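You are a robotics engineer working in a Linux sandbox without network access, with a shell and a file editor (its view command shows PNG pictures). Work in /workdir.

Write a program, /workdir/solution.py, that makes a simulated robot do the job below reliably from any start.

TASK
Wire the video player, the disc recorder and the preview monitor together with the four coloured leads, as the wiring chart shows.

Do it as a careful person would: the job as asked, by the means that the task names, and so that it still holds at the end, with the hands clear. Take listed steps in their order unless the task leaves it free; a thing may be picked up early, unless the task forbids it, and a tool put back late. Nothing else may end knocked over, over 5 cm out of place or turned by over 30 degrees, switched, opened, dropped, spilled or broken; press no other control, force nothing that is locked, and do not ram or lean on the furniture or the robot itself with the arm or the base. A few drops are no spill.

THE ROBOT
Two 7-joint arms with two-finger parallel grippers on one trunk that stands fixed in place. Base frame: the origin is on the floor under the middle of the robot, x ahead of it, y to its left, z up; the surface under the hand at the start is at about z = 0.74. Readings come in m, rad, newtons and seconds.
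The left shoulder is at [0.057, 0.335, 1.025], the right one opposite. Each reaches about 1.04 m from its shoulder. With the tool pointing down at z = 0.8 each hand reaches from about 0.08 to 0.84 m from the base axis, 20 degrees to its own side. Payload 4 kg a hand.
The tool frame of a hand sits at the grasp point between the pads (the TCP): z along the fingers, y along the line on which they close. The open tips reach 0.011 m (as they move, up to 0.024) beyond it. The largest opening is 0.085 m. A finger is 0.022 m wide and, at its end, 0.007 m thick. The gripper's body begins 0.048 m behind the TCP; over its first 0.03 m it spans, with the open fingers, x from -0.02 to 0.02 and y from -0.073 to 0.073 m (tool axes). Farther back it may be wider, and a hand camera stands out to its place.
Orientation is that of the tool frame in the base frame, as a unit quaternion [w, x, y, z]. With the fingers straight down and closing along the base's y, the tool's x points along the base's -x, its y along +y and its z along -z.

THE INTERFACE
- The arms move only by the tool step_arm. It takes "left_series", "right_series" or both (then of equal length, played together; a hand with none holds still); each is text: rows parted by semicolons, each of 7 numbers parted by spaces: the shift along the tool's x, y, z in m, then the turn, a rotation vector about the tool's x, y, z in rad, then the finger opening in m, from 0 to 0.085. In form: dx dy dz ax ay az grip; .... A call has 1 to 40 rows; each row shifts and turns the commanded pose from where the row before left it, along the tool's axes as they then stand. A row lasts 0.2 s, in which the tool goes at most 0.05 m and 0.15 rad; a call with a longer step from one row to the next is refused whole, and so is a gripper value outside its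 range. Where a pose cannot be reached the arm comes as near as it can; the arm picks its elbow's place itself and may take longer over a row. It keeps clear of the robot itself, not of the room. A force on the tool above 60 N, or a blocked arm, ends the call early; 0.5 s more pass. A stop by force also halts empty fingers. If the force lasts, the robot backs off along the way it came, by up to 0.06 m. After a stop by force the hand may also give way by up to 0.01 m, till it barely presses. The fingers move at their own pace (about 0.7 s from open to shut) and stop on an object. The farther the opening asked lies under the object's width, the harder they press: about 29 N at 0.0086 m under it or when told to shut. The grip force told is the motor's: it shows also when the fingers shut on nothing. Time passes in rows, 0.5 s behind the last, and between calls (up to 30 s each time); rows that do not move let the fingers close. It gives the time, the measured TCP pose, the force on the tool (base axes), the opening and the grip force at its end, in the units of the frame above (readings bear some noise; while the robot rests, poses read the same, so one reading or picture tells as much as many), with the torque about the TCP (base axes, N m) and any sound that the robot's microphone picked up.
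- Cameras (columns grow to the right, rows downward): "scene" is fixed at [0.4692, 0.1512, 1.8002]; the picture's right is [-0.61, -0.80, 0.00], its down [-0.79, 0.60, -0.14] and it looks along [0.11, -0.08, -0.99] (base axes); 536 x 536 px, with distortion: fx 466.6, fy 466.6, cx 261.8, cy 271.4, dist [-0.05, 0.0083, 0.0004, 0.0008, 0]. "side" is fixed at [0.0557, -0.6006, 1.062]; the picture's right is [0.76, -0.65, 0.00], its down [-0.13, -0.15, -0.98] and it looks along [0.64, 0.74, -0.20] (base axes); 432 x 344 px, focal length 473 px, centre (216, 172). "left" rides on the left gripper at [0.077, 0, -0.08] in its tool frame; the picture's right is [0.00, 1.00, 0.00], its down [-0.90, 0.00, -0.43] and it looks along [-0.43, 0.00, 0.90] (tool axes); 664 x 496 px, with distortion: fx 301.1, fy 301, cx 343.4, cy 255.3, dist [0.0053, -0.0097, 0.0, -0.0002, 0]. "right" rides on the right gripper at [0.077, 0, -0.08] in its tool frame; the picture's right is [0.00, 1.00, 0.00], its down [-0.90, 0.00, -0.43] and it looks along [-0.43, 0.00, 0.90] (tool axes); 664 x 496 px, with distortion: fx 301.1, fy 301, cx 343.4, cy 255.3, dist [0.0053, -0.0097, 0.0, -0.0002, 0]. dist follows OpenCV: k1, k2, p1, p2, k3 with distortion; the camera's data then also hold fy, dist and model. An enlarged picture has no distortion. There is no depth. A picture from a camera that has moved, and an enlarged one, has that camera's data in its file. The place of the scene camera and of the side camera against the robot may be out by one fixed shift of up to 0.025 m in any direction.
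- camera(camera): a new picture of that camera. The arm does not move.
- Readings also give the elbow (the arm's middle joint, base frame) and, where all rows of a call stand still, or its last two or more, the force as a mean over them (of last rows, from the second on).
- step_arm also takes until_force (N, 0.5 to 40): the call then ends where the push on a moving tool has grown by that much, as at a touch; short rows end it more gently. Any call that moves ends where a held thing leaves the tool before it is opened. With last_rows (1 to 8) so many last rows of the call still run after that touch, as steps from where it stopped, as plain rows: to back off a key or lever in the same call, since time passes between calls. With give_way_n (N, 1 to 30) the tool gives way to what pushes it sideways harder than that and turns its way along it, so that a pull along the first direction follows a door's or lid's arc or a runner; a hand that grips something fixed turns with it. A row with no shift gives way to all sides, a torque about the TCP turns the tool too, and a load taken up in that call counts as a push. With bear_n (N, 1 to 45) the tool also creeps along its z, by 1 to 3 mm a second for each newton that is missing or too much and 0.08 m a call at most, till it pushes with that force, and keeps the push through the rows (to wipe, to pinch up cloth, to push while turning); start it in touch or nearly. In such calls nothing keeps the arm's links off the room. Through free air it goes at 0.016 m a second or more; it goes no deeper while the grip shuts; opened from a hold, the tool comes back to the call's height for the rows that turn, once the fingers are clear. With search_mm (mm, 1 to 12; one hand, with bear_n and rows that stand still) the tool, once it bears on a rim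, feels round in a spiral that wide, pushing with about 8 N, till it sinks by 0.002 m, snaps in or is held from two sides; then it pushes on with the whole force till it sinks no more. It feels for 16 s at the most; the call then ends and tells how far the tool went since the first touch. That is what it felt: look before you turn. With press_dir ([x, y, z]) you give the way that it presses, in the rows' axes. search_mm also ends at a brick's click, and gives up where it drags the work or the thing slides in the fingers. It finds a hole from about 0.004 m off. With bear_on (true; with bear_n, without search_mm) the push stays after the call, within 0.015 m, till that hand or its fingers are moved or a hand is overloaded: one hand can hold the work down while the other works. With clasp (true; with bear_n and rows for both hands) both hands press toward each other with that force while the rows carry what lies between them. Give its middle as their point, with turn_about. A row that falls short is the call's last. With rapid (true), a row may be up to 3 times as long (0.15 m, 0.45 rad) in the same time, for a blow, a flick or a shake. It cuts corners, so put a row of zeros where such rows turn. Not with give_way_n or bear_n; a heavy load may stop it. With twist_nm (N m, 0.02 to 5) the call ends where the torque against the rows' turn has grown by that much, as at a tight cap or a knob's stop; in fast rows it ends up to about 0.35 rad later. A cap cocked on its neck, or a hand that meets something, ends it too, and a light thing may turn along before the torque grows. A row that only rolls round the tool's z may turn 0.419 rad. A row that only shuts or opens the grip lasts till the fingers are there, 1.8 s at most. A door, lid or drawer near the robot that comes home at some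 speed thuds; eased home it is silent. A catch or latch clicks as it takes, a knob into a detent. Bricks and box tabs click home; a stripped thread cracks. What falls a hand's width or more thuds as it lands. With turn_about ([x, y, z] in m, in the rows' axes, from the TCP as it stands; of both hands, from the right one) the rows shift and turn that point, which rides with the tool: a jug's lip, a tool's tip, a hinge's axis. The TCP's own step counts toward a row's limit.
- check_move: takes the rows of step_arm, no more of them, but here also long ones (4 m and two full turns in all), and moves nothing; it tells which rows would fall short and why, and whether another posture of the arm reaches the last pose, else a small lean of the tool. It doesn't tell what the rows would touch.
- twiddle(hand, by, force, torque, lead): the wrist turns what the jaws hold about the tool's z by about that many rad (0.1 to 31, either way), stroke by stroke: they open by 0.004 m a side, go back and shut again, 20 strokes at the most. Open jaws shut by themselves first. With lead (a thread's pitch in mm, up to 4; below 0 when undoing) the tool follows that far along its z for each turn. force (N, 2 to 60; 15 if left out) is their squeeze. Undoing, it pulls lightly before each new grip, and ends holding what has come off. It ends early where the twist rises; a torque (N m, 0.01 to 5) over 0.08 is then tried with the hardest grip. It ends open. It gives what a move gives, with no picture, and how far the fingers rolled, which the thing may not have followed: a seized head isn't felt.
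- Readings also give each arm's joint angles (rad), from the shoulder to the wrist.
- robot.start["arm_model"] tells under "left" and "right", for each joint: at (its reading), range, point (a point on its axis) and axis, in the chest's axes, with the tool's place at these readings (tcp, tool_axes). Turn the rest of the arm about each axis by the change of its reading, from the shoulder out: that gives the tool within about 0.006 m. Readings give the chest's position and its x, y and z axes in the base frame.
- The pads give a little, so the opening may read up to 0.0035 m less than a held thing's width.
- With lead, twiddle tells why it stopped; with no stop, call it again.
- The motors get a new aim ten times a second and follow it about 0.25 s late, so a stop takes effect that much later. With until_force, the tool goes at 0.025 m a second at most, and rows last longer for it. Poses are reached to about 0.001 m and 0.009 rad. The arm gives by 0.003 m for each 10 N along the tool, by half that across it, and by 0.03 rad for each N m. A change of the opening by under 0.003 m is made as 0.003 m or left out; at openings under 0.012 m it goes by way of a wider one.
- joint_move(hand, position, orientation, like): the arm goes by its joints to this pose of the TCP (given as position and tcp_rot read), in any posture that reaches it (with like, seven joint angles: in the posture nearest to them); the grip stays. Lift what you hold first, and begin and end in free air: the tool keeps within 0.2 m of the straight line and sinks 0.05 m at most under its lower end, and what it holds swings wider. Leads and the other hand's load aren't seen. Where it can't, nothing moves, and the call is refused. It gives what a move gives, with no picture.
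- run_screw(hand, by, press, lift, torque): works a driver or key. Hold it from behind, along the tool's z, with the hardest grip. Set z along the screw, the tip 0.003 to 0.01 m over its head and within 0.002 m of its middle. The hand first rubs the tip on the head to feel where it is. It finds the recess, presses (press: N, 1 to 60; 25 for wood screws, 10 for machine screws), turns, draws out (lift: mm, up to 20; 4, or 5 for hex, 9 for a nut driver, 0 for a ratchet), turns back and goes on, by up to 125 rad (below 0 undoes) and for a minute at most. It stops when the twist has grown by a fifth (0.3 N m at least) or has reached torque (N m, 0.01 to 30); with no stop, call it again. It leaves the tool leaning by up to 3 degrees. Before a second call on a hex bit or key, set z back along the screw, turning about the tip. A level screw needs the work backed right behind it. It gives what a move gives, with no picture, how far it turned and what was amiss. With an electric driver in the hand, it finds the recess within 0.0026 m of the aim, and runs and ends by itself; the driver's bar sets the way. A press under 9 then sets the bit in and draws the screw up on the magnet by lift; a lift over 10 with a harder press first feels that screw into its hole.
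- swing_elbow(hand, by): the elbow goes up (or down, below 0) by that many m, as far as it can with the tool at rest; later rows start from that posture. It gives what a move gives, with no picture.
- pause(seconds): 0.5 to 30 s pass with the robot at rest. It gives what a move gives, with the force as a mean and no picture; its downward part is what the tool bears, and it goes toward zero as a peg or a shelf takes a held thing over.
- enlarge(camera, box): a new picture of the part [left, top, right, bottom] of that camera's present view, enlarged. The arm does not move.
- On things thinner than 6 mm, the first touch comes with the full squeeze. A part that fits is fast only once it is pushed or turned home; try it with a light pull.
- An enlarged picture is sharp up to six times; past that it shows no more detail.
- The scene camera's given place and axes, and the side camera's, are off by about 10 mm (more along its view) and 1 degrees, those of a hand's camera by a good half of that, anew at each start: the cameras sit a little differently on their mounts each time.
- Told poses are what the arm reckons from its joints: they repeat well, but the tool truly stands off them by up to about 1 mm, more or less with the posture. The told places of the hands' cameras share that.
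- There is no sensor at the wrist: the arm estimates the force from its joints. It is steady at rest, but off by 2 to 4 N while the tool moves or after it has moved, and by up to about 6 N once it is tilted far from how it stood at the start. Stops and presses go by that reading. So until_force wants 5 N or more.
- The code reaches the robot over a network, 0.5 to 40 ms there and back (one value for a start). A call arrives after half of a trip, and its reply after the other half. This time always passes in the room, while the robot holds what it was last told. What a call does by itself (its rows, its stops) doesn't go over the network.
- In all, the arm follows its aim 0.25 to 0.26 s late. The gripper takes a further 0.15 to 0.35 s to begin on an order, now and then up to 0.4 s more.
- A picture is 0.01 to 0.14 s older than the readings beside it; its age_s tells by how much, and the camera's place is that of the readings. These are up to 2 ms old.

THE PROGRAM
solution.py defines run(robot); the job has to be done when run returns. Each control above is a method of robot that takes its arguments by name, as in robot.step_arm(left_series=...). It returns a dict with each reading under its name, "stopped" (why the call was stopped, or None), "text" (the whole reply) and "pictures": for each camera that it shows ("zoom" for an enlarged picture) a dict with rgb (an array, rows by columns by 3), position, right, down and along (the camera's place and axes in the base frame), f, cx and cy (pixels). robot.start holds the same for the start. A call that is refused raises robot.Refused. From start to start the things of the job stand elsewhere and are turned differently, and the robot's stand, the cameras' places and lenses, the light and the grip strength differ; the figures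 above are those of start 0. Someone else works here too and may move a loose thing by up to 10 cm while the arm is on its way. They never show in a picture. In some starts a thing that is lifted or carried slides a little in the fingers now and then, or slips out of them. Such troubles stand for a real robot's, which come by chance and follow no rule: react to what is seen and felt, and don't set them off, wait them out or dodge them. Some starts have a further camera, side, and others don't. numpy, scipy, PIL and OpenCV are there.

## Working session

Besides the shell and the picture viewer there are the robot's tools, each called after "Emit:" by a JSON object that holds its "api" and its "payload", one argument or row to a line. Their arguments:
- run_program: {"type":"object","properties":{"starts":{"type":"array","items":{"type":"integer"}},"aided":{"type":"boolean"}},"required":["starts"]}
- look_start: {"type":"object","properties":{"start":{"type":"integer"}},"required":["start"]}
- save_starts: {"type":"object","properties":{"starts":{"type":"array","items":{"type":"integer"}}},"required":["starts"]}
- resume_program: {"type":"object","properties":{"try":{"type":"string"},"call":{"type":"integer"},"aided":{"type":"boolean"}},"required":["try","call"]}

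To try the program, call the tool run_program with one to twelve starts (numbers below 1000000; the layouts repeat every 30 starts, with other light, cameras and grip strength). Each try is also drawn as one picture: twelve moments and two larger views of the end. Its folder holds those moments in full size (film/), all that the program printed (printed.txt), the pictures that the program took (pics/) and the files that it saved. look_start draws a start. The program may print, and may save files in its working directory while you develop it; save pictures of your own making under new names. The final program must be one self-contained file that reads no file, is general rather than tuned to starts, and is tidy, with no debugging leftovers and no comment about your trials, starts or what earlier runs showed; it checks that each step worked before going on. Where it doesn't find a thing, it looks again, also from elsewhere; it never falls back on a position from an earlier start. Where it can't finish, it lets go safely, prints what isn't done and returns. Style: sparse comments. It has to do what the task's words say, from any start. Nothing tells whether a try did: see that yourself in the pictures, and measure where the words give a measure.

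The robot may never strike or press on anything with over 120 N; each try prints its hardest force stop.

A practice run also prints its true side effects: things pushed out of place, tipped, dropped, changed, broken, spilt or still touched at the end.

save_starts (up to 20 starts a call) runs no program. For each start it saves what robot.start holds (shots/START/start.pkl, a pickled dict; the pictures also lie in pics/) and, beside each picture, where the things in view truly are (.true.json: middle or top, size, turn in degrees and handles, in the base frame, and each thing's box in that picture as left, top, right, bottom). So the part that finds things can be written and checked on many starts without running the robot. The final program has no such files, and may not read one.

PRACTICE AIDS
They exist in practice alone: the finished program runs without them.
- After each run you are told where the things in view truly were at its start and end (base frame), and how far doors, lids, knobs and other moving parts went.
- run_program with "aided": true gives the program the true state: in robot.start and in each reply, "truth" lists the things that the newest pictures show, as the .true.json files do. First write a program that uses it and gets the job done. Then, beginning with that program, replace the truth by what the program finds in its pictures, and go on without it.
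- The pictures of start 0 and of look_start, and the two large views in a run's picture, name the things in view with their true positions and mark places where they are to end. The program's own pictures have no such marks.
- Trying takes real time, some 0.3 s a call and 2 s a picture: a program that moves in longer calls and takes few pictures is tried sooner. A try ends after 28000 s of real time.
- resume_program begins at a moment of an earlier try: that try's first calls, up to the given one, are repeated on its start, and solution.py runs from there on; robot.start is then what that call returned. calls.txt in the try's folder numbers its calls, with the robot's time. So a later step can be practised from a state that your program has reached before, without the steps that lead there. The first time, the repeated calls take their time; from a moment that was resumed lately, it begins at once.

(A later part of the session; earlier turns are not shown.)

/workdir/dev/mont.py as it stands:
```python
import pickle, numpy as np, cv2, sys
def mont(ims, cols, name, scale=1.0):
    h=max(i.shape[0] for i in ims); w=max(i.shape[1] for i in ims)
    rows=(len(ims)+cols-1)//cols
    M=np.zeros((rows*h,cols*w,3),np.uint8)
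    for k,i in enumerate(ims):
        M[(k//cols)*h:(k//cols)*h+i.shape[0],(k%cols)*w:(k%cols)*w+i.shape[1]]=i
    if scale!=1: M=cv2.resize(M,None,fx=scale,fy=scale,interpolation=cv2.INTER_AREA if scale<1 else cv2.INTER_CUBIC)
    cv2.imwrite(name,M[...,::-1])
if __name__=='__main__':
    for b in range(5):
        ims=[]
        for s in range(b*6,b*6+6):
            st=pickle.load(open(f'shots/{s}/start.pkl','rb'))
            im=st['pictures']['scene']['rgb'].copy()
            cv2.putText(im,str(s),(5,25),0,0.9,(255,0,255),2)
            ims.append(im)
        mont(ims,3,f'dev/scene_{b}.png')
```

View /workdir/dev/v.png

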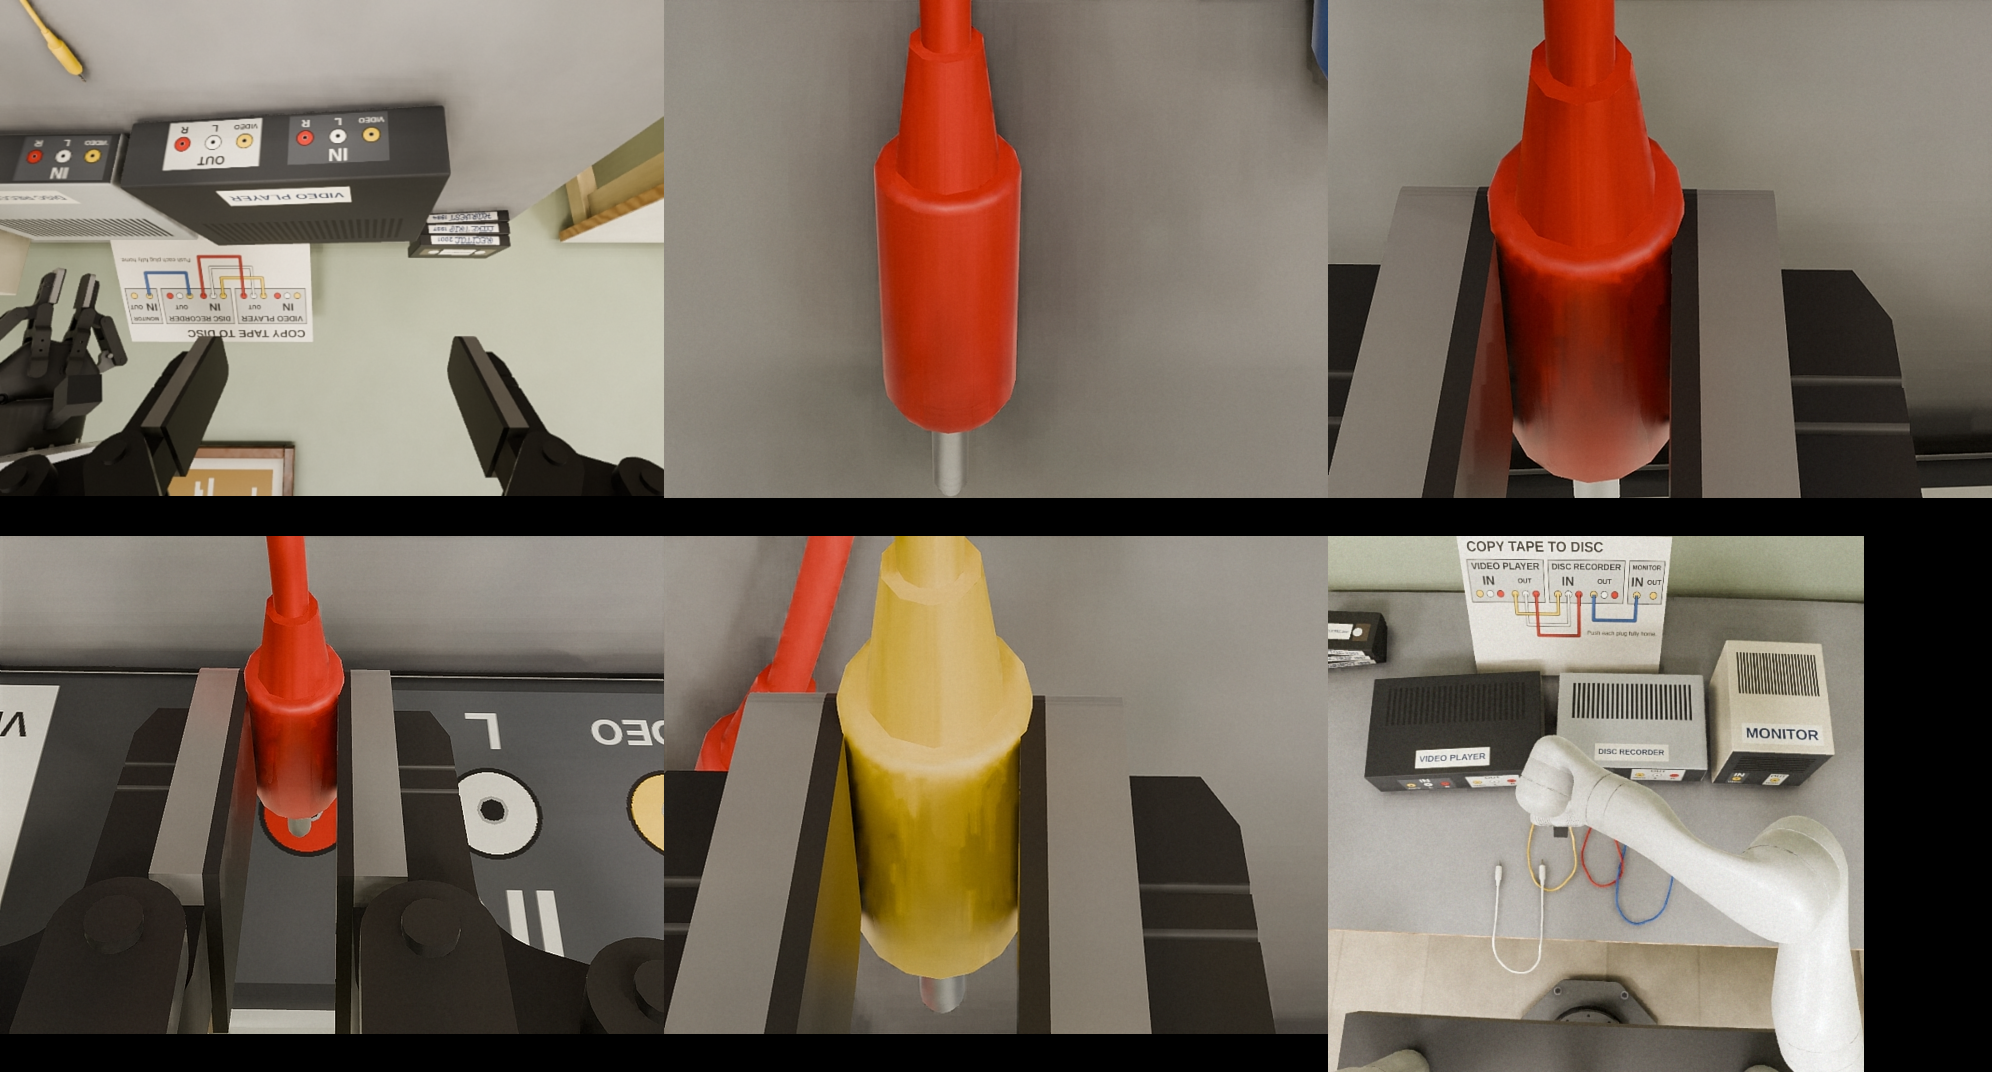

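```bash
cd /workdir; cat > dev/shape.py <<'E'
import pickle,sys,numpy as np,cv2
sys.path.insert(0,'dev')
from mont import mont
from scipy.spatial.transform import Rotation as Rot
HAND=np.array([[0,0,0.012,0.012],[0,0,-0.1,0.04],[0,0,-0.15,0.047],[0,0,-0.2,0.047],[0,0,-0.26,0.05],[-0.045,0,-0.105,0.02],[0.082,0,-0.09,0.022],[0.06,0.03,-0.155,0.02],[0.06,-0.03,-0.155,0.02]])
def over(p,pos,q,crop=None):
    R=Rot.from_quat([q[1],q[2],q[3],q[0]]).as_matrix()
    im=cv2.resize(p['rgb'],None,fx=3,fy=3,interpolation=cv2.INTER_CUBIC); us=[]
    for s in HAND:
        d=pos+R@s[:3]-p['position']; z=d@p['along']; x=np.array([d@p['right'],d@p['down']])/z
        x=x*(1+p.get('dist',[0])[0]*(x@x))
        u=(x*p['f']+[p['cx'],p['cy']])*3; us.append(u)
        cv2.circle(im,tuple(u.astype(int).tolist()),int(3*p['f']*s[3]/z),(255,0,255),1)
    c=np.mean(us,0).astype(int); x0=max(0,c[0]-300); y0=max(0,c[1]-300)
    return im[y0:y0+650,x0:x0+600]
ims=[]
for s in (6,14):
    st=pickle.load(open(f'shots/{s}/start.pkl','rb')); ims.append(over(st['pictures']['scene'],np.array(st['right_position']),st['right_tcp_rot']))
L=pickle.load(open('runs/006_start13/log.pkl','rb')); l=L[4]
ims.append(over(l['pic'],np.array(l['st']['right_position']),l['st']['right_tcp_rot']))
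mont(ims,3,'dev/v.png')
for s in range(0,30,5):
    st=pickle.load(open(f'shots/{s}/start.pkl','rb')); print([(p['f'],p['cx'],p['cy'],p['dist']) for p in (st['pictures']['left'],st['pictures']['right'])], st['left_joint angles'],st['right_joint angles'])
E
python3 dev/shape.py
```

```text
[(301.1, 343.4, 255.3, array([ 0.0053, -0.0097,  0.    , -0.0002,  0.    ])), (301.1, 343.4, 255.3, array([ 0.0053, -0.0097,  0.    , -0.0002,  0.    ]))] [-0.527, 0.201, -0.997, 1.539, 0.169, 1.492, 2.667] [0.374, 0.41, -0.328, 1.267, 0.129, 1.485, 2.452]
[(301.1, 343.4, 255.3, array([ 0.0053, -0.0097,  0.    , -0.0002,  0.    ])), (301.1, 343.4, 255.3, array([ 0.0053, -0.0097,  0.    , -0.0002,  0.    ]))] [-0.653, 0.407, -1.108, 1.496, 0.363, 1.464, 2.681] [-0.211, 0.508, -0.81, 1.405, 0.367, 1.384, 2.539]
[(301.1, 343.4, 255.3, array([ 0.0053, -0.0097,  0.    , -0.0002,  0.    ])), (301.1, 343.4, 255.3, array([ 0.0053, -0.0097,  0.    , -0.0002,  0.    ]))] [0.223, 0.363, -0.466, 1.26, 0.161, 1.553, 2.477] [-0.777, 0.473, -1.363, 1.41, 0.463, 1.621, 2.604]
[(301.1, 343.4, 255.3, array([ 0.0053, -0.0097,  0.    , -0.0002,  0.    ])), (301.1, 343.4, 255.3, array([ 0.0053, -0.0097,  0.    , -0.0002,  0.    ]))] [0.592, 0.447, 1.134, 1.478, -0.401, 1.471, -2.595] [0.154, 0.4, -0.559, 1.433, 0.211, 1.368, 2.424]
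[(301.1, 343.4, 255.3, array([ 0.0053, -0.0097,  0.    , -0.0002,  0.    ])), (301.1, 343.4, 255.3, array([ 0.0053, -0.0097,  0.    , -0.0002,  0.    ]))] [-0.733, 0.536, -1.279, 1.635, 0.524, 1.367, 2.522] [-0.028, 0.361, -0.719, 1.45, 0.237, 1.417, 2.447]
[(301.1, 343.4, 255.3, array([ 0.0053, -0.0097,  0.    , -0.0002,  0.    ])), (301.1, 343.4, 255.3, array([ 0.0053, -0.0097,  0.    , -0.0002,  0.    ]))] [0.22, 0.356, -0.442, 1.346, 0.15, 1.473, 2.489] [0.812, 0.358, 1.302, 1.625, -0.347, 1.426, -2.615]
```

View /workdir/dev/v.png

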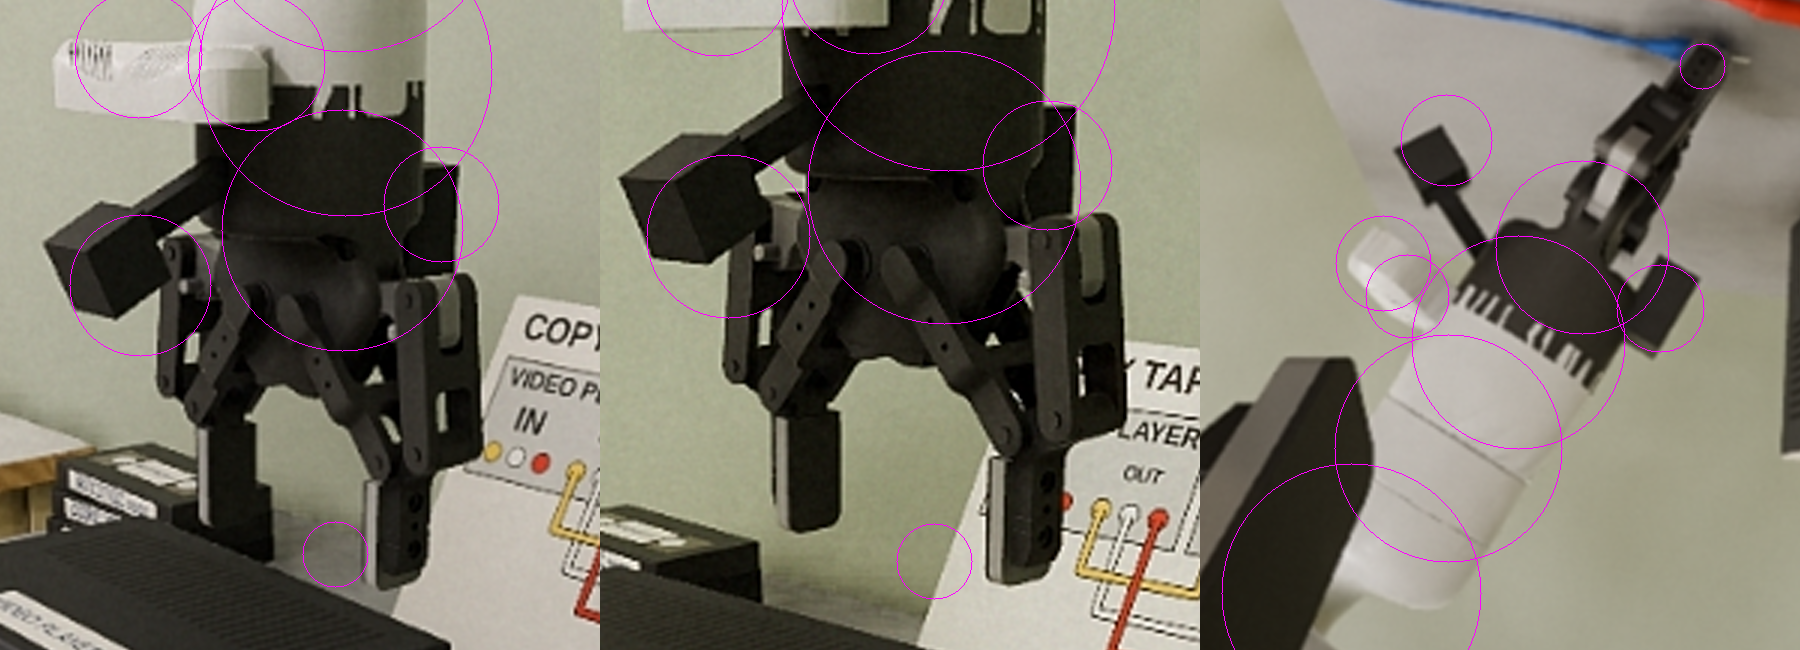

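```bash
cd /workdir; df -h /workdir | tail -1; mkdir -p src; cat > src/a_base.py <<'E'
"""Wire the video player, the disc recorder and the preview monitor with four phono leads."""
from dataclasses import dataclass

import cv2
import numpy as np
from scipy.ndimage import map_coordinates
from scipy.optimize import least_squares
from scipy.spatial.transform import Rotation

# The wiring chart: lead -> its two sockets as (unit, group, ring colour).
WIRING = {
    "yellow": (("player", "out", "yellow"), ("recorder", "in", "yellow")),
    "white": (("player", "out", "white"), ("recorder", "in", "white")),
    "red": (("player", "out", "red"), ("recorder", "in", "red")),
    "blue": (("recorder", "out", "yellow"), ("monitor", "in", "yellow")),
}

# Width, depth, height of each unit, and its sockets' places to the left of its middle.
SIZES = {"player": (0.36, 0.23, 0.092), "recorder": (0.31, 0.22, 0.078), "monitor": (0.19, 0.24, 0.18)}
SOCKETS = {
    "player": {("in", "yellow"): 0.100, ("in", "white"): 0.064, ("in", "red"): 0.028,
               ("out", "yellow"): -0.040, ("out", "white"): -0.076, ("out", "red"): -0.112},
    "recorder": {("in", "yellow"): 0.125, ("in", "white"): 0.089, ("in", "red"): 0.053,
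                 ("out", "yellow"): -0.019, ("out", "white"): -0.055, ("out", "red"): -0.091},
    "monitor": {("in", "yellow"): 0.050, ("out", "yellow"): -0.030},
}
TABLE_Z = 0.74
SOCKET_RISE = 0.040
RING_RADIUS = 0.00868

UP = np.array([0.0, 0.0, 1.0])
POSTURE = [-0.5, 0.7, -1.0, 1.6, 0.6, 1.3, 2.4]


class Setback(Exception):
    """A step did not work out."""


def turn(vector):
    return Rotation.from_rotvec(vector).as_matrix()


def heading(yaw):
    return np.array([np.cos(yaw), np.sin(yaw), 0.0])


def leftward(yaw):
    return heading(yaw + np.pi / 2)


def wrap(angle):
    return (angle + np.pi) % (2 * np.pi) - np.pi


def unit_vector(v):
    return v / np.linalg.norm(v, axis=-1, keepdims=True)


def tool_axes(yaw, tilt):
    """Fingers down and tipped forward by tilt, the camera trailing behind them."""
    return turn(UP * yaw) @ turn([0, -tilt, 0]) @ np.diag([-1.0, 1.0, -1.0])


def told_camera(picture):
    axes = np.column_stack([picture["right"], picture["down"], picture["along"]])
    return np.asarray(picture["position"], float), Rotation.from_matrix(axes).as_matrix()


@dataclass
class Pose:
    position: np.ndarray
    yaw: float
    tilt: float

    @property
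    def axes(self):
        return tool_axes(self.yaw, self.tilt)

    def shifted(self, by):
        return Pose(self.position + by, self.yaw, self.tilt)

    @staticmethod
    def placing(tool_point, target, yaw, tilt):
        return Pose(target - tool_axes(yaw, tilt) @ tool_point, yaw, tilt)


class View:
    """An undistorted picture of a hand camera, with the camera's mounting error taken out."""

    def __init__(self, picture, arm):
        self.rgb = picture["rgb"]
        self.f, self.centre = picture["f"], np.array([picture["cx"], picture["cy"]])
        self.told = told_camera(picture)
        self.tool_axes = self.told[1] @ arm.camera_axes.T
        self.tool_position = self.told[0] - self.tool_axes @ arm.camera_position
        self.remount(arm.mount_error)

    def remount(self, error):
        self.origin = self.told[0] + self.told[1] @ error[3:]
        self.axes = self.told[1] @ turn(error[:3])

    def project(self, points):
        q = (points - self.origin) @ self.axes
        return self.centre + self.f * q[..., :2] / np.maximum(q[..., 2:], 1e-3)

    def on_plane(self, pixels, point, normal):
        xy = (pixels - self.centre) / self.f
        rays = np.concatenate([xy, np.ones_like(xy[..., :1])], -1) @ self.axes.T
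        return self.origin + rays * ((point - self.origin) @ normal / (rays @ normal))[..., None]

    def pixel_size(self, point):
        return (point - self.origin) @ self.axes[:, 2] / self.f


class Arm:
    def __init__(self, robot, side):
        self.robot, self.side = robot, side
        self.sign = 1 if side == "left" else -1
        self.state = dict(robot.start)
        self.grip = 0.085
        self.aim = self.measured()
        picture = robot.start["pictures"][side]
        position, axes = told_camera(picture)
        self.camera_position = self.aim[1].T @ (position - self.aim[0])
        self.camera_axes = self.aim[1].T @ axes
        self.f, self.centre = picture["f"], np.array([picture["cx"], picture["cy"]])
        self.size = np.array(picture["rgb"].shape[1::-1])
        self.mount_error = np.zeros(6)
        self.calibrated = False
        self.table_z = TABLE_Z
        self.shoulder = robot.start["chest position"] + np.array(robot.start["arm_model"][side]["point"][1])

    def reading(self, name):
        return np.array(self.state[f"{self.side}_{name}"], float)

    def measured(self):
        w, x, y, z = self.reading("tcp_rot")
        return self.reading("position"), Rotation.from_quat([x, y, z, w]).as_matrix()

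    @property
    def pose(self):
        position, axes = self.aim
        yaw = np.arctan2(-axes[0, 1], axes[1, 1])
        yaw = self.sign * (wrap(self.sign * yaw - np.pi / 2) + np.pi / 2)
        return Pose(position.copy(), yaw, np.arctan2(axes[:, 2] @ heading(yaw), -axes[2, 2]))

    def stretch(self, pose):
        """Distance from the shoulder to the wrist; the arm is straight at about 0.73 m."""
        return np.linalg.norm(pose.position - 0.31 * pose.axes[:, 2] - self.shoulder)

    def series(self, poses, stride, swing=0.12):
        (position, axes), last, rows = self.aim, self.pose, []
        for pose in poses:
            shift, yaw, tilt = pose.position - last.position, pose.yaw - last.yaw, pose.tilt - last.tilt
            count = max(1, int(np.ceil(max(np.linalg.norm(shift) / stride, np.hypot(yaw, tilt) / swing) - 1e-6)))
            for part in np.arange(1, count + 1) / count:
                there, turned = last.position + part * shift, tool_axes(last.yaw + part * yaw, last.tilt + part * tilt)
                row = [*axes.T @ (there - position), *Rotation.from_matrix(axes.T @ turned).as_rotvec(), self.grip]
                rows.append((" ".join(f"{v:.6f}" for v in row), there, turned))
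                position, axes = there, turned
            last = pose
        return rows

    def reaches(self, poses):
        rows = self.series(poses, stride=0.5, swing=0.8)
        try:
            reply = self.robot.check_move(**{f"{self.side}_series": "; ".join(row[0] for row in rows)})
        except self.robot.Refused:
            return False
        return "fall short" not in reply["text"]

    def step(self, series, **options):
        reply = self.robot.step_arm(**{f"{self.side}_series": series}, **options)
        self.state.update(reply)
        return reply

    def move(self, *poses, stride=0.04, **options):
        """Goes through the poses; gives the reason if the move was stopped."""
        rows = self.series(poses, stride)
        self.heard = ""
        for first in range(0, len(rows), 40):
            part = rows[first:first + 40]
            reply = self.step("; ".join(row[0] for row in part), **options)
            self.heard += " ".join(line for line in reply["text"].splitlines() if line.startswith("heard"))
            position, axes = self.measured()
            self.aim = part[-1][1:]
            if reply["stopped"] or np.linalg.norm(position - self.aim[0]) > 0.006:
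                self.aim = position, axes
                return reply["stopped"] or "fell short"
        return None

    def go(self, *poses, **options):
        stopped = self.move(*poses, **options)
        if stopped:
            raise Setback(f"the {self.side} hand was stopped: {stopped}")

    def set_grip(self, width):
        self.grip = width
        self.step(f"0 0 0 0 0 0 {width:.4f}")
        return float(self.reading("grip_width"))

    def take_posture(self, pose):
        """Goes to the pose by the joints, with the elbow up and out."""
        x, y, z, w = Rotation.from_matrix(pose.axes).as_quat()
        try:
            self.state.update(self.robot.joint_move(hand=self.side, position=pose.position.tolist(),
                                                    orientation=[w, x, y, z], like=POSTURE))
        except self.robot.Refused:
            return False
        arrived = np.linalg.norm(self.measured()[0] - pose.position) < 0.004
        self.aim = (pose.position.copy(), pose.axes) if arrived else self.measured()
        return arrived

    def facing(self, target, yaw, tilt, distance, rise=0.0):
        """The pose from which the camera sees the target, rise rad off its axis away from the fingers."""
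        sight = self.camera_axes @ [0, -np.sin(rise), np.cos(rise)]
        return Pose.placing(self.camera_position + distance * sight, target, yaw, tilt)

    def picture(self, box):
        reply = self.robot.enlarge(camera=self.side, box=[int(v) for v in box])
        return View(reply["pictures"]["zoom"], self)

    def look_at(self, points, margin):
        """An enlarged picture that holds the points, with so many metres round them."""
        position, axes = self.measured()
        told = axes @ self.camera_axes
        origin = position + axes @ self.camera_position + told @ self.mount_error[3:]
        q = (np.atleast_2d(points) - origin) @ told @ turn(self.mount_error[:3])
        depth = np.maximum(q[:, 2:], 0.02)
        low = (self.centre + self.f * (q[:, :2] - margin) / depth).min(0)
        high = (self.centre + self.f * (q[:, :2] + margin) / depth).max(0)
        low, high = np.clip(low, 0, self.size), np.clip(high, 0, self.size)
        half = self.size / 2 * max(((high - low) / self.size).max(), 1 / 6)
        middle = np.clip((low + high) / 2, half, self.size - half)
        return self.picture(np.round([*middle - half, *middle + half]))
E
cat > src/b_units.py <<'E'


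@dataclass
class Ring:
    kind: tuple
    pixel: np.ndarray
    edge: np.ndarray
    view: View


@dataclass
class Unit:
    """A unit, by the middle of its socket panel at socket height and the way the plugs go in."""
    name: str
    origin: np.ndarray
    yaw: float

    def socket(self, kind):
        return self.origin + SOCKETS[self.name][kind] * leftward(self.yaw)

    def sockets(self):
        return np.array([self.socket(kind) for kind in SOCKETS[self.name]])

    def corners(self, margin=0.0):
        width, depth, height = SIZES[self.name]
        return np.array([self.origin + a * heading(self.yaw) + b * leftward(self.yaw) + (c - SOCKET_RISE) * UP
                         for a in (-margin, depth + margin) for b in (-width / 2 - margin, width / 2 + margin)
                         for c in (0, height + margin)])

    def distance(self, points):
        width, depth, height = SIZES[self.name]
        local = (points - self.origin) @ turn(UP * self.yaw) - [depth / 2, 0, height / 2 - SOCKET_RISE]
        return np.linalg.norm(np.maximum(np.abs(local) - np.array([depth, width, height]) / 2, 0), axis=-1)


def sample(image, pixels):
    return map_coordinates(image, [pixels[..., 1], pixels[..., 0]], order=1, mode="nearest")


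def find_rings(view):
    """The sockets' coloured rings: bright ellipses with a dark hole, outlined in black."""
    rgb = cv2.GaussianBlur(view.rgb.astype(np.float32), (0, 0), 0.6)
    value = rgb.max(2)
    layers = [value > level for level in (70, 90, 110, 130, 150, 170, 190)]
    layers += [rgb[..., 0] - rgb[..., 2] > level for level in (50, 80)]
    rings = []
    for layer in layers:
        contours, tree = cv2.findContours(layer.astype(np.uint8), cv2.RETR_CCOMP, cv2.CHAIN_APPROX_NONE)
        for index, contour in enumerate(contours):
            if len(contour) < 36 or tree[0][index][3] >= 0:
                continue
            pixel, spans, angle = cv2.fitEllipse(contour)
            pixel, spans = np.array(pixel), np.array(spans) + 1
            if not 0.3 * spans[1] < spans[0] or spans[1] > 200:
                continue
            if any(np.linalg.norm(pixel - ring.pixel) < spans[0] / 2 for ring in rings):
                continue
            frame = turn(UP * np.radians(angle))[:2, :2] * spans / 2
            radii = np.linalg.norm((contour[:, 0] - pixel) @ np.linalg.inv(frame).T, axis=1)
            if radii.std() > 0.015 + 0.7 / spans[0]:
                continue
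            around = np.linspace(0, 2 * np.pi, 40, endpoint=False)
            spokes = np.column_stack([np.cos(around), np.sin(around)]) @ frame.T
            r, g, b = (np.median(sample(rgb[..., c], pixel + 0.62 * spokes)) for c in range(3))
            inner = np.sort(sample(value, pixel + 0.5 * spokes))[4]
            if sample(value, pixel + 0.06 * spokes).mean() > 0.6 * r or inner < 0.75 * max(r, g) or r < 0.85 * g:
                continue
            colour = "white" if b > 0.72 * r else "yellow" if g > 0.55 * r else "red"
            ground = np.median(sample(value, pixel + 1.3 * spokes))
            steps = np.linspace(0.75, 1.15, 81)
            slope = np.gradient(sample(value, pixel + spokes[:, None] * steps[:, None]), axis=1)
            slope = cv2.GaussianBlur(slope, (0, 1), 250 / spans[1])
            edge = pixel + spokes * steps[slope.argmin(1), None]
            rings.append(Ring(("out" if ground > 0.65 * r else "in", colour), pixel, edge, view))
    return rings


def ring_place(ring, height):
    """Where a ring is, if at that height it has a socket's size."""
    place = ring.view.on_plane(ring.pixel, UP * height, UP)
    span = np.linalg.norm(ring.edge[:20] - ring.edge[20:], axis=1).max()
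    radius = span / 2 * ring.view.pixel_size(place)
    return place if 0.8 < radius / RING_RADIUS < 1.35 else None


def arrange_units(sightings):
    """Matches sighted sockets, each (kind, place, viewpoint), with the units' patterns."""
    matches = []
    for name, pattern in SOCKETS.items():
        for kind_a, a, viewpoint in sightings:
            for kind_b, b, _ in sightings:
                span = pattern.get(kind_a, -1) - pattern.get(kind_b, 1)
                if span < 0.07 or abs(np.linalg.norm(a - b) / span - 1) > 0.08:
                    continue
                yaw = np.arctan2(b[0] - a[0], a[1] - b[1])
                unit = Unit(name, (a + b - (pattern[kind_a] + pattern[kind_b]) * leftward(yaw)) / 2, yaw)
                found = {kind for kind, place, _ in sightings
                         if kind in pattern and np.linalg.norm(place - unit.socket(kind)) < 0.012}
                if len(found) >= min(4, len(pattern)) and (a - viewpoint) @ heading(yaw) > 0:
                    matches.append((len(found) + span, unit))
    panels = []
    for _, unit in sorted(matches, key=lambda match: -match[0]):
        if all(np.linalg.norm(unit.origin - other.origin) > 0.18 for other in panels):
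            panels.append(unit)
    monitors = [unit for unit in panels if unit.name == "monitor"]
    decks = [unit for unit in panels if unit.name != "monitor"]
    if len(monitors) != 1 or len(decks) != 2:
        return None
    # The two decks have much the same panel; the recorder is the one next to the monitor.
    decks.sort(key=lambda unit: np.linalg.norm(unit.origin - monitors[0].origin))
    units = {"monitor": monitors[0]}
    for name, deck in zip(("recorder", "player"), decks):
        shift = np.mean(list(SOCKETS[deck.name].values())) - np.mean(list(SOCKETS[name].values()))
        units[name] = Unit(name, deck.origin + shift * leftward(deck.yaw), deck.yaw)
    return units


def rings_of(unit, view, tolerance=0.03):
    """The rings in the view that lie where the unit's sockets are expected."""
    rings = []
    for ring in find_rings(view):
        place = ring_place(ring, unit.origin[2])
        if place is not None and ring.kind in SOCKETS[unit.name]:
            if np.linalg.norm(place - unit.socket(ring.kind)) < tolerance:
                rings.append(ring)
    return rings


def fit_unit(unit, rings, height, mount_error=None):
    """Fits the unit's pose to the rings' edges, and the camera's mount too if one is given."""
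    views = {id(ring.view): ring.view for ring in rings}.values()

    def unpack(x):
        return Unit(unit.name, np.array([*unit.origin[:2] + x[:2], height + x[2]]), unit.yaw + x[3])

    def misses(x):
        trial = unpack(x)
        for view in views if mount_error is not None else ():
            view.remount(x[5:])
        edges = [ring.view.on_plane(ring.edge, trial.origin, heading(trial.yaw)) - trial.socket(ring.kind)
                 for ring in rings]
        return np.linalg.norm(np.concatenate(edges), axis=1) - RING_RADIUS - x[4]

    spread = np.array([0.05, 0.05, 0.001, 0.05, 0.00003])
    start = np.zeros(5)
    if mount_error is not None:
        spread = np.array([0.05, 0.05, 0.01, 0.1, 0.00003] + [0.01] * 3 + [0.006] * 3)
        start = np.r_[start, mount_error]
    fit = least_squares(lambda x: np.r_[misses(x) / 0.0005, x / spread], start, x_scale=spread, loss="soft_l1")
    return unpack(fit.x), fit.x[5:], np.median(np.abs(misses(fit.x)))
E
cat > dev/shim.py <<'E'


# ---- development shim
import pickle, time
LOG = []
_picture = Arm.picture
def _logged(self, box):
    t = time.time()
    reply = self.robot.enlarge(camera=self.side, box=[int(v) for v in box])
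    view = View(reply["pictures"]["zoom"], self)
    view.index = len(LOG)
    import sys
    f = sys._getframe(1)
    if f.f_code.co_name == 'look_at': f = f.f_back
    LOG.append(dict(tag=f.f_code.co_name, side=self.side, mount=self.mount_error.copy(), truth=reply.get('truth'), table_z=self.table_z,
                    cam=(self.camera_position, self.camera_axes), box=list(box), grip=self.state[self.side + '_grip_width'], notes={}))
    view.truth = reply.get('truth')
    return view
Arm.picture = _logged
def save_log(**more):
    pickle.dump(dict(views=LOG, **more), open('log.pkl', 'wb'))
E
cat > dev/collect.py <<'E'
def run(robot):
    arms=[Arm(robot,s) for s in ('left','right')]
    units=None; sightings=[]
    try:
        for arm in arms[::-1] if arms[1].pose.position[1]>-0.1 else arms:
            arm.move(Pose(np.array([0.36,arm.sign*0.45,1.08]),0,0.1))
        for arm in arms:
            print(arm.side,arm.take_posture(Pose(np.array([0.36,arm.sign*0.45,1.08]),0,0.1)),arm.reading('joint angles'),arm.reading('elbow'))
        for bearing in (0,0.7,-0.7):
            for arm in arms:
                if bearing*arm.sign<0: continue
                p=Pose(turn(UP*bearing)@[0.40,arm.sign*0.22,1.05],bearing,np.radians(30))
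                print('scan',arm.side,bearing,arm.move(p),arm.reading('joint angles'),arm.reading('elbow'))
                for left in (0,140,280,420):
                    view=arm.picture([left,130,left+244,312])
                    for r in find_rings(view):
                        X=ring_place(r,0.78)
                        if X is not None: sightings.append((r.kind,X,view.origin))
            units=arrange_units(sightings)
            print(len(sightings),units)
            if units: break
        for arm in arms: arm.move(Pose(np.array([0.36,arm.sign*0.45,1.08]),0,0.1))
        if not units: return
        rec=units['recorder']; yaw=rec.yaw
        for arm in arms:
            target=rec.origin+leftward(yaw)*(0.017+arm.sign*0.036)
            rings=[]
            if arm.stretch(arm.facing(target,yaw,0.35,0.25))>0.7: continue
            for dy,tilt in ((0,0.3),(0.4,0.45),(0,0.75),(-0.4,0.45)):
                p=arm.facing(target,yaw+dy,tilt,0.25)
                s=arm.move(p,p)
                view=arm.look_at(rec.sockets(),0.025)
                rr=rings_of(rec,view); rings+=rr
                print('cal',arm.side,s,len(rr),arm.reading('joint angles'),arm.reading('elbow'))
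            rec,arm.mount_error,miss=fit_unit(rec,rings,rec.origin[2],arm.mount_error)
            arm.table_z=rec.origin[2]-0.04; units['recorder']=rec
            print('CAL',arm.side,rec,np.degrees(arm.mount_error[:3]).round(2),(arm.mount_error[3:]*1e3).round(1),miss*1e3)
            arm.calibrated=True
            arm.move(Pose(np.array([0.36,arm.sign*0.45,1.08]),0,0.1))
        for side in (0.33,-0.17):
            c=rec.origin+leftward(yaw)*side-heading(yaw)*0.15; c[2]=0.74
            arm=min([a for a in arms if a.calibrated],key=lambda a:a.stretch(a.facing(c,yaw,0,0.38,0.25)))
            print('over',arm.side,arm.move(arm.facing(c,yaw,0,0.38,0.25)),arm.reading('joint angles'))
            truth=[]
            for left in (0,300):
                view=arm.picture([left,25,left+364,297]); truth+=view.truth
            plugs=[t for t in truth if 'plug' in t['name']]
            plugs=list({tuple(t['centre']):t for t in plugs}.values())
            plugs=sorted(plugs,key=lambda t:-side*np.array(t['centre'])@leftward(yaw))[:3]
            for t in plugs:
                c=np.array(t['centre']); a=np.radians(t['yaw']+90)
                p=arm.facing(c,a,np.radians(15),0.165,0.25)
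                s=arm.move(p,p)
                arm.look_at(c,0.045); LOG[-1]['notes']['plug']=t
                print('close',t['name'],s,arm.reading('joint angles'),arm.reading('elbow'))
            arm.move(arm.pose.shifted(UP*0.1),Pose(np.array([0.36,arm.sign*0.45,1.08]),0,0.1))
    finally:
        save_log(units=None if not units else {k:(u.origin,u.yaw) for k,u in units.items()})
E
cat src/a_base.py src/b_units.py dev/shim.py dev/collect.py > solution.py
```

```text
/dev/vda        252G  2.0G   80G   3% /
```

Emit:
{"api": "run_program", "payload": {
  "starts": [15,18],
  "aided": true
}}

```text
start 15: the program ran to its end; ended at 80 s after 54 calls; force stops 0; side effects: none; picture: runs/009_start15/film.png
truly, at the start (base frame, m): white phono lead middle [0.426, 0.426, 0.743]; white phono plug middle [0.554, 0.417, 0.746], turned -115.0 degrees; white phono plug middle [0.516, 0.335, 0.746], turned -115.0 degrees; yellow phono lead middle [0.346, 0.107, 0.742]; yellow phono plug middle [0.473, 0.127, 0.746], turned -101.0 degrees; yellow phono plug middle [0.455, 0.04, 0.746], turned -101.0 degrees; red phono lead middle [0.438, -0.054, 0.743]; red phono plug middle [0.53, 0.036, 0.746], turned -66.0 degrees; red phono plug middle [0.567, -0.047, 0.746], turned -66.0 degrees; blue phono lead middle [0.45, -0.198, 0.743]; blue phono plug middle [0.547, -0.114, 0.746], turned -70.0 degrees; blue phono plug middle [0.578, -0.198, 0.746], turned -70.0 degrees; video player middle [0.763, 0.389, 0.786], turned -83.0 degrees; disc recorder middle [0.731, 0.014, 0.779], turned -93.0 degrees; preview monitor middle [0.798, -0.275, 0.83], turned -98.0 degrees
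truly, at the end (base frame, m): white phono lead middle [0.426, 0.426, 0.743]; white phono plug middle [0.554, 0.417, 0.746], turned -115.0 degrees; white phono plug middle [0.516, 0.335, 0.746], turned -115.0 degrees; yellow phono lead middle [0.346, 0.107, 0.742]; yellow phono plug middle [0.473, 0.127, 0.746], turned -101.0 degrees; yellow phono plug middle [0.455, 0.04, 0.746], turned -101.0 degrees; red phono lead middle [0.438, -0.054, 0.743]; red phono plug middle [0.53, 0.036, 0.746], turned -66.0 degrees; red phono plug middle [0.567, -0.047, 0.746], turned -66.0 degrees; blue phono lead middle [0.45, -0.198, 0.743]; blue phono plug middle [0.547, -0.114, 0.746], turned -70.0 degrees; blue phono plug middle [0.578, -0.198, 0.746], turned -70.0 degrees
6  1.3591]
right True [-1.569  0.665 -1.962  1.763  0.651  1.559  2.719] [ 0.046  -0.5849  1.3591]
scan left 0 None [-1.56   0.262 -2.262  2.126  0.703  0.873  2.089] [0.0451 0.434  1.4329]
scan right 0 None [-1.564  0.257 -2.264  2.124  0.7    0.873  2.086] [ 0.0451 -0.432   1.4328]
35 {'monitor': Unit(name='monitor', origin=array([ 0.69443171, -0.26103294,  0.78      ]), yaw=np.float64(-0.12374993173257752)), 'recorder': Unit(name='recorder', origin=array([0.63212179, 0.02440896, 0.78      ]), yaw=np.float64(-0.0371715579344041)), 'player': Unit(name='player', origin=array([0.65537698, 0.38728262, 0.78      ]), yaw=np.float64(0.1379958961569998))}
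cal left None 6 [-0.038  0.794 -1.026  1.593  1.026  1.061  1.895] [0.356  0.35   1.3239]
cal left None 6 [ 0.264  0.778 -0.826  1.587  1.131  1.14   1.281] [0.3441 0.2609 1.3281]
cal left None 6 [ 0.314  0.661 -0.649  2.18   1.878  0.873  0.745] [0.3051 0.2571 1.359 ]
cal left None 6 [-0.241  0.674 -0.977  1.897  1.138  0.628  2.189] [0.3091 0.3991 1.3571]
CAL left Unit(name='recorder', origin=array([0.6230586 , 0.02013612, 0.7776897 ]), yaw=np.float64(-0.05038750208872789)) [ 0.02 -0.43  0.3 ] [-6.  -5.6  5.7] 0.1441022450433155
cal right None 6 [ 0.213  0.841 -0.934  1.436  1.007  1.141  1.754] [ 0.3652 -0.2721  1.3088]
cal right None 6 [-0.005  0.757 -1.007  1.798  1.253  0.812  1.894] [ 0.3449 -0.3399  1.3341]
cal right None 6 [ 0.616  0.73  -0.532  1.944  1.609  0.946  0.82 ] [ 0.291  -0.175   1.3411]
cal right None 6 [ 0.541  0.846 -0.641  1.337  0.995  1.215  1.279] [ 0.3319 -0.175   1.306 ]
CAL right Unit(name='recorder', origin=array([0.62130917, 0.01862783, 0.77873359]), yaw=np.float64(-0.05424097337847869)) [ 0.19 -0.12 -0.53] [-1.2 -4.3  8.5] 0.1675314057221696
over left None [-0.836  0.681 -1.421  1.515  0.675  1.52   2.595]
close white phono plug None [-0.935  1.063 -1.29   1.759  1.166  0.983  2.878] [0.2679 0.6289 1.235 ]
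close white phono plug None [-0.812  0.967 -1.26   1.934  1.21   0.892  2.594] [0.289  0.586  1.2688]
close yellow phono plug None [-0.195  0.862 -1.117  1.932  1.253  0.922  1.78 ] [0.3681 0.4001 1.303 ]
over right None [-0.26   0.604 -1.183  1.449  0.56   1.457  2.18 ]
close blue phono plug None [-0.347  0.929 -1.028  1.682  1.091  0.866  2.409] [ 0.3713 -0.4519  1.2808]
close blue phono plug None [-0.141  0.902 -0.983  1.691  1.103  0.867  2.211] [ 0.382  -0.3841  1.29  ]
close red phono plug None [ 0.005  0.977 -0.979  1.508  1.08   0.948  2.288] [ 0.4061 -0.3361  1.2651]

start 18: the program ran to its end; ended at 71 s after 50 calls; force stops 0; side effects: none; picture: runs/009_start18/film.png
truly, at the start (base frame, m): white phono lead middle [0.302, 0.425, 0.743]; white phono plug middle [0.34, 0.547, 0.746], turned -38.0 degrees; white phono plug middle [0.411, 0.492, 0.746], turned -38.0 degrees; yellow phono lead middle [0.345, 0.506, 0.744]; yellow phono plug middle [0.407, 0.618, 0.746], turned -50.0 degrees; yellow phono plug middle [0.465, 0.55, 0.746], turned -50.0 degrees; red phono lead middle [0.571, 0.285, 0.743]; red phono plug middle [0.56, 0.413, 0.746], turned -16.0 degrees; red phono plug middle [0.646, 0.389, 0.746], turned -16.0 degrees; blue phono lead middle [0.67, 0.163, 0.743]; blue phono plug middle [0.719, 0.282, 0.746], turned -43.0 degrees; blue phono plug middle [0.785, 0.221, 0.746], turned -43.0 degrees; video player middle [0.469, 0.796, 0.786], turned -48.0 degrees; disc recorder middle [0.739, 0.562, 0.779], turned -45.0 degrees
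truly, at the end (base frame, m): white phono lead middle [0.302, 0.425, 0.743]; white phono plug middle [0.34, 0.547, 0.746], turned -38.0 degrees; white phono plug middle [0.411, 0.492, 0.746], turned -38.0 degrees; yellow phono lead middle [0.345, 0.506, 0.744]; yellow phono plug middle [0.407, 0.618, 0.746], turned -50.0 degrees; yellow phono plug middle [0.465, 0.55, 0.746], turned -50.0 degrees; red phono lead middle [0.571, 0.285, 0.743]; red phono plug middle [0.56, 0.413, 0.746], turned -16.0 degrees; red phono plug middle [0.646, 0.389, 0.746], turned -16.0 degrees; blue phono lead middle [0.67, 0.163, 0.743]; blue phono plug middle [0.719, 0.282, 0.746], turned -43.0 degrees; blue phono plug middle [0.785, 0.221, 0.746], turned -43.0 degrees
left True [-1.56   0.672 -1.96   1.759  0.654  1.567  2.707] [0.0489 0.5871 1.358 ]
right True [-1.564  0.661 -1.951  1.761  0.648  1.559  2.719] [ 0.0472 -0.5841  1.3599]
scan left 0 None [-1.555  0.255 -2.25   2.117  0.691  0.876  2.1  ] [0.046  0.432  1.4329]
scan right 0 None [-1.56   0.257 -2.258  2.122  0.698  0.873  2.093] [ 0.0449 -0.4321  1.4328]
12 None
scan left 0.7 fell short [-1.958  0.731 -2.993  2.365  0.623  1.548  1.473] [-0.0629  0.583   1.3391]
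37 {'monitor': Unit(name='monitor', origin=array([0.8980388 , 0.32151562, 0.78      ]), yaw=np.float64(0.6907422995331081)), 'recorder': Unit(name='recorder', origin=array([0.67427702, 0.48324379, 0.78      ]), yaw=np.float64(0.7712573189998387)), 'player': Unit(name='player', origin=array([0.39411958, 0.72375801, 0.78      ]), yaw=np.float64(0.7242762813277681))}
cal left None 6 [-0.86   0.995 -1.395  1.646  1.306  1.354  1.628] [0.28   0.6019 1.2588]
cal left None 6 [-0.585  0.967 -1.203  1.597  1.36   1.449  1.087] [0.341  0.5271 1.2691]
cal left None 6 [-0.6    0.916 -1.117  2.176  1.841  1.353  0.785] [0.328  0.5239 1.2851]
cal left None 6 [-1.086  0.855 -1.318  1.957  1.403  0.935  1.902] [0.197  0.6119 1.3051]
CAL left Unit(name='recorder', origin=array([0.66243334, 0.48497933, 0.78006845]), yaw=np.float64(0.7837737038678738)) [ 0.26 -0.05 -0.15] [ 5.6 -2.3  3.7] 0.14982621506550928
over left None [-1.696  0.778 -1.669  1.623  0.775  1.599  2.389]
close yellow phono plug None [-1.456  0.993 -1.312  1.97   1.351  1.03   1.991] [0.0899 0.678  1.2599]
close white phono plug None [-1.475  0.85  -1.337  2.271  1.396  0.97   1.503] [0.0792 0.641  1.307 ]
close yellow phono plug None [-1.21   0.977 -1.272  1.936  1.349  1.054  1.794] [0.1731 0.6558 1.2651]
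over left None [-0.154  0.972 -1.108  0.648  0.862  1.801  1.936]
close blue phono plug None [ 0.051  1.286 -0.901  0.522  1.107  1.442  1.848] [0.4621 0.317  1.1471]
close blue phono plug None [-0.206  1.129 -0.939  1.051  1.127  1.288  1.646] [0.429  0.4151 1.209 ]
close red phono plug None [-0.422  1.005 -0.88   1.323  1.054  1.244  1.232] [0.378  0.4819 1.2541]
```

```bash
cd /workdir; cat runs/009_start18/printed.txt | cut -c1-330
```

```text
left True [-1.56   0.672 -1.96   1.759  0.654  1.567  2.707] [0.0489 0.5871 1.358 ]
right True [-1.564  0.661 -1.951  1.761  0.648  1.559  2.719] [ 0.0472 -0.5841  1.3599]
scan left 0 None [-1.555  0.255 -2.25   2.117  0.691  0.876  2.1  ] [0.046  0.432  1.4329]
scan right 0 None [-1.56   0.257 -2.258  2.122  0.698  0.873  2.093] [ 0.0449 -0.4321  1.4328]
12 None
scan left 0.7 fell short [-1.958  0.731 -2.993  2.365  0.623  1.548  1.473] [-0.0629  0.583   1.3391]
37 {'monitor': Unit(name='monitor', origin=array([0.8980388 , 0.32151562, 0.78      ]), yaw=np.float64(0.6907422995331081)), 'recorder': Unit(name='recorder', origin=array([0.67427702, 0.48324379, 0.78      ]), yaw=np.float64(0.7712573189998387)), 'player': Unit(name='player', origin=array([0.39411958, 0.72375801, 0.78      ]), 
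cal left None 6 [-0.86   0.995 -1.395  1.646  1.306  1.354  1.628] [0.28   0.6019 1.2588]
cal left None 6 [-0.585  0.967 -1.203  1.597  1.36   1.449  1.087] [0.341  0.5271 1.2691]
cal left None 6 [-0.6    0.916 -1.117  2.176  1.841  1.353  0.785] [0.328  0.5239 1.2851]
cal left None 6 [-1.086  0.855 -1.318  1.957  1.403  0.935  1.902] [0.197  0.6119 1.3051]
CAL left Unit(name='recorder', origin=array([0.66243334, 0.48497933, 0.78006845]), yaw=np.float64(0.7837737038678738)) [ 0.26 -0.05 -0.15] [ 5.6 -2.3  3.7] 0.14982621506550928
over left None [-1.696  0.778 -1.669  1.623  0.775  1.599  2.389]
close yellow phono plug None [-1.456  0.993 -1.312  1.97   1.351  1.03   1.991] [0.0899 0.678  1.2599]
close white phono plug None [-1.475  0.85  -1.337  2.271  1.396  0.97   1.503] [0.0792 0.641  1.307 ]
close yellow phono plug None [-1.21   0.977 -1.272  1.936  1.349  1.054  1.794] [0.1731 0.6558 1.2651]
over left None [-0.154  0.972 -1.108  0.648  0.862  1.801  1.936]
close blue phono plug None [ 0.051  1.286 -0.901  0.522  1.107  1.442  1.848] [0.4621 0.317  1.1471]
close blue phono plug None [-0.206  1.129 -0.939  1.051  1.127  1.288  1.646] [0.429  0.4151 1.209 ]
close red phono plug None [-0.422  1.005 -0.88   1.323  1.054  1.244  1.232] [0.378  0.4819 1.2541]
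```

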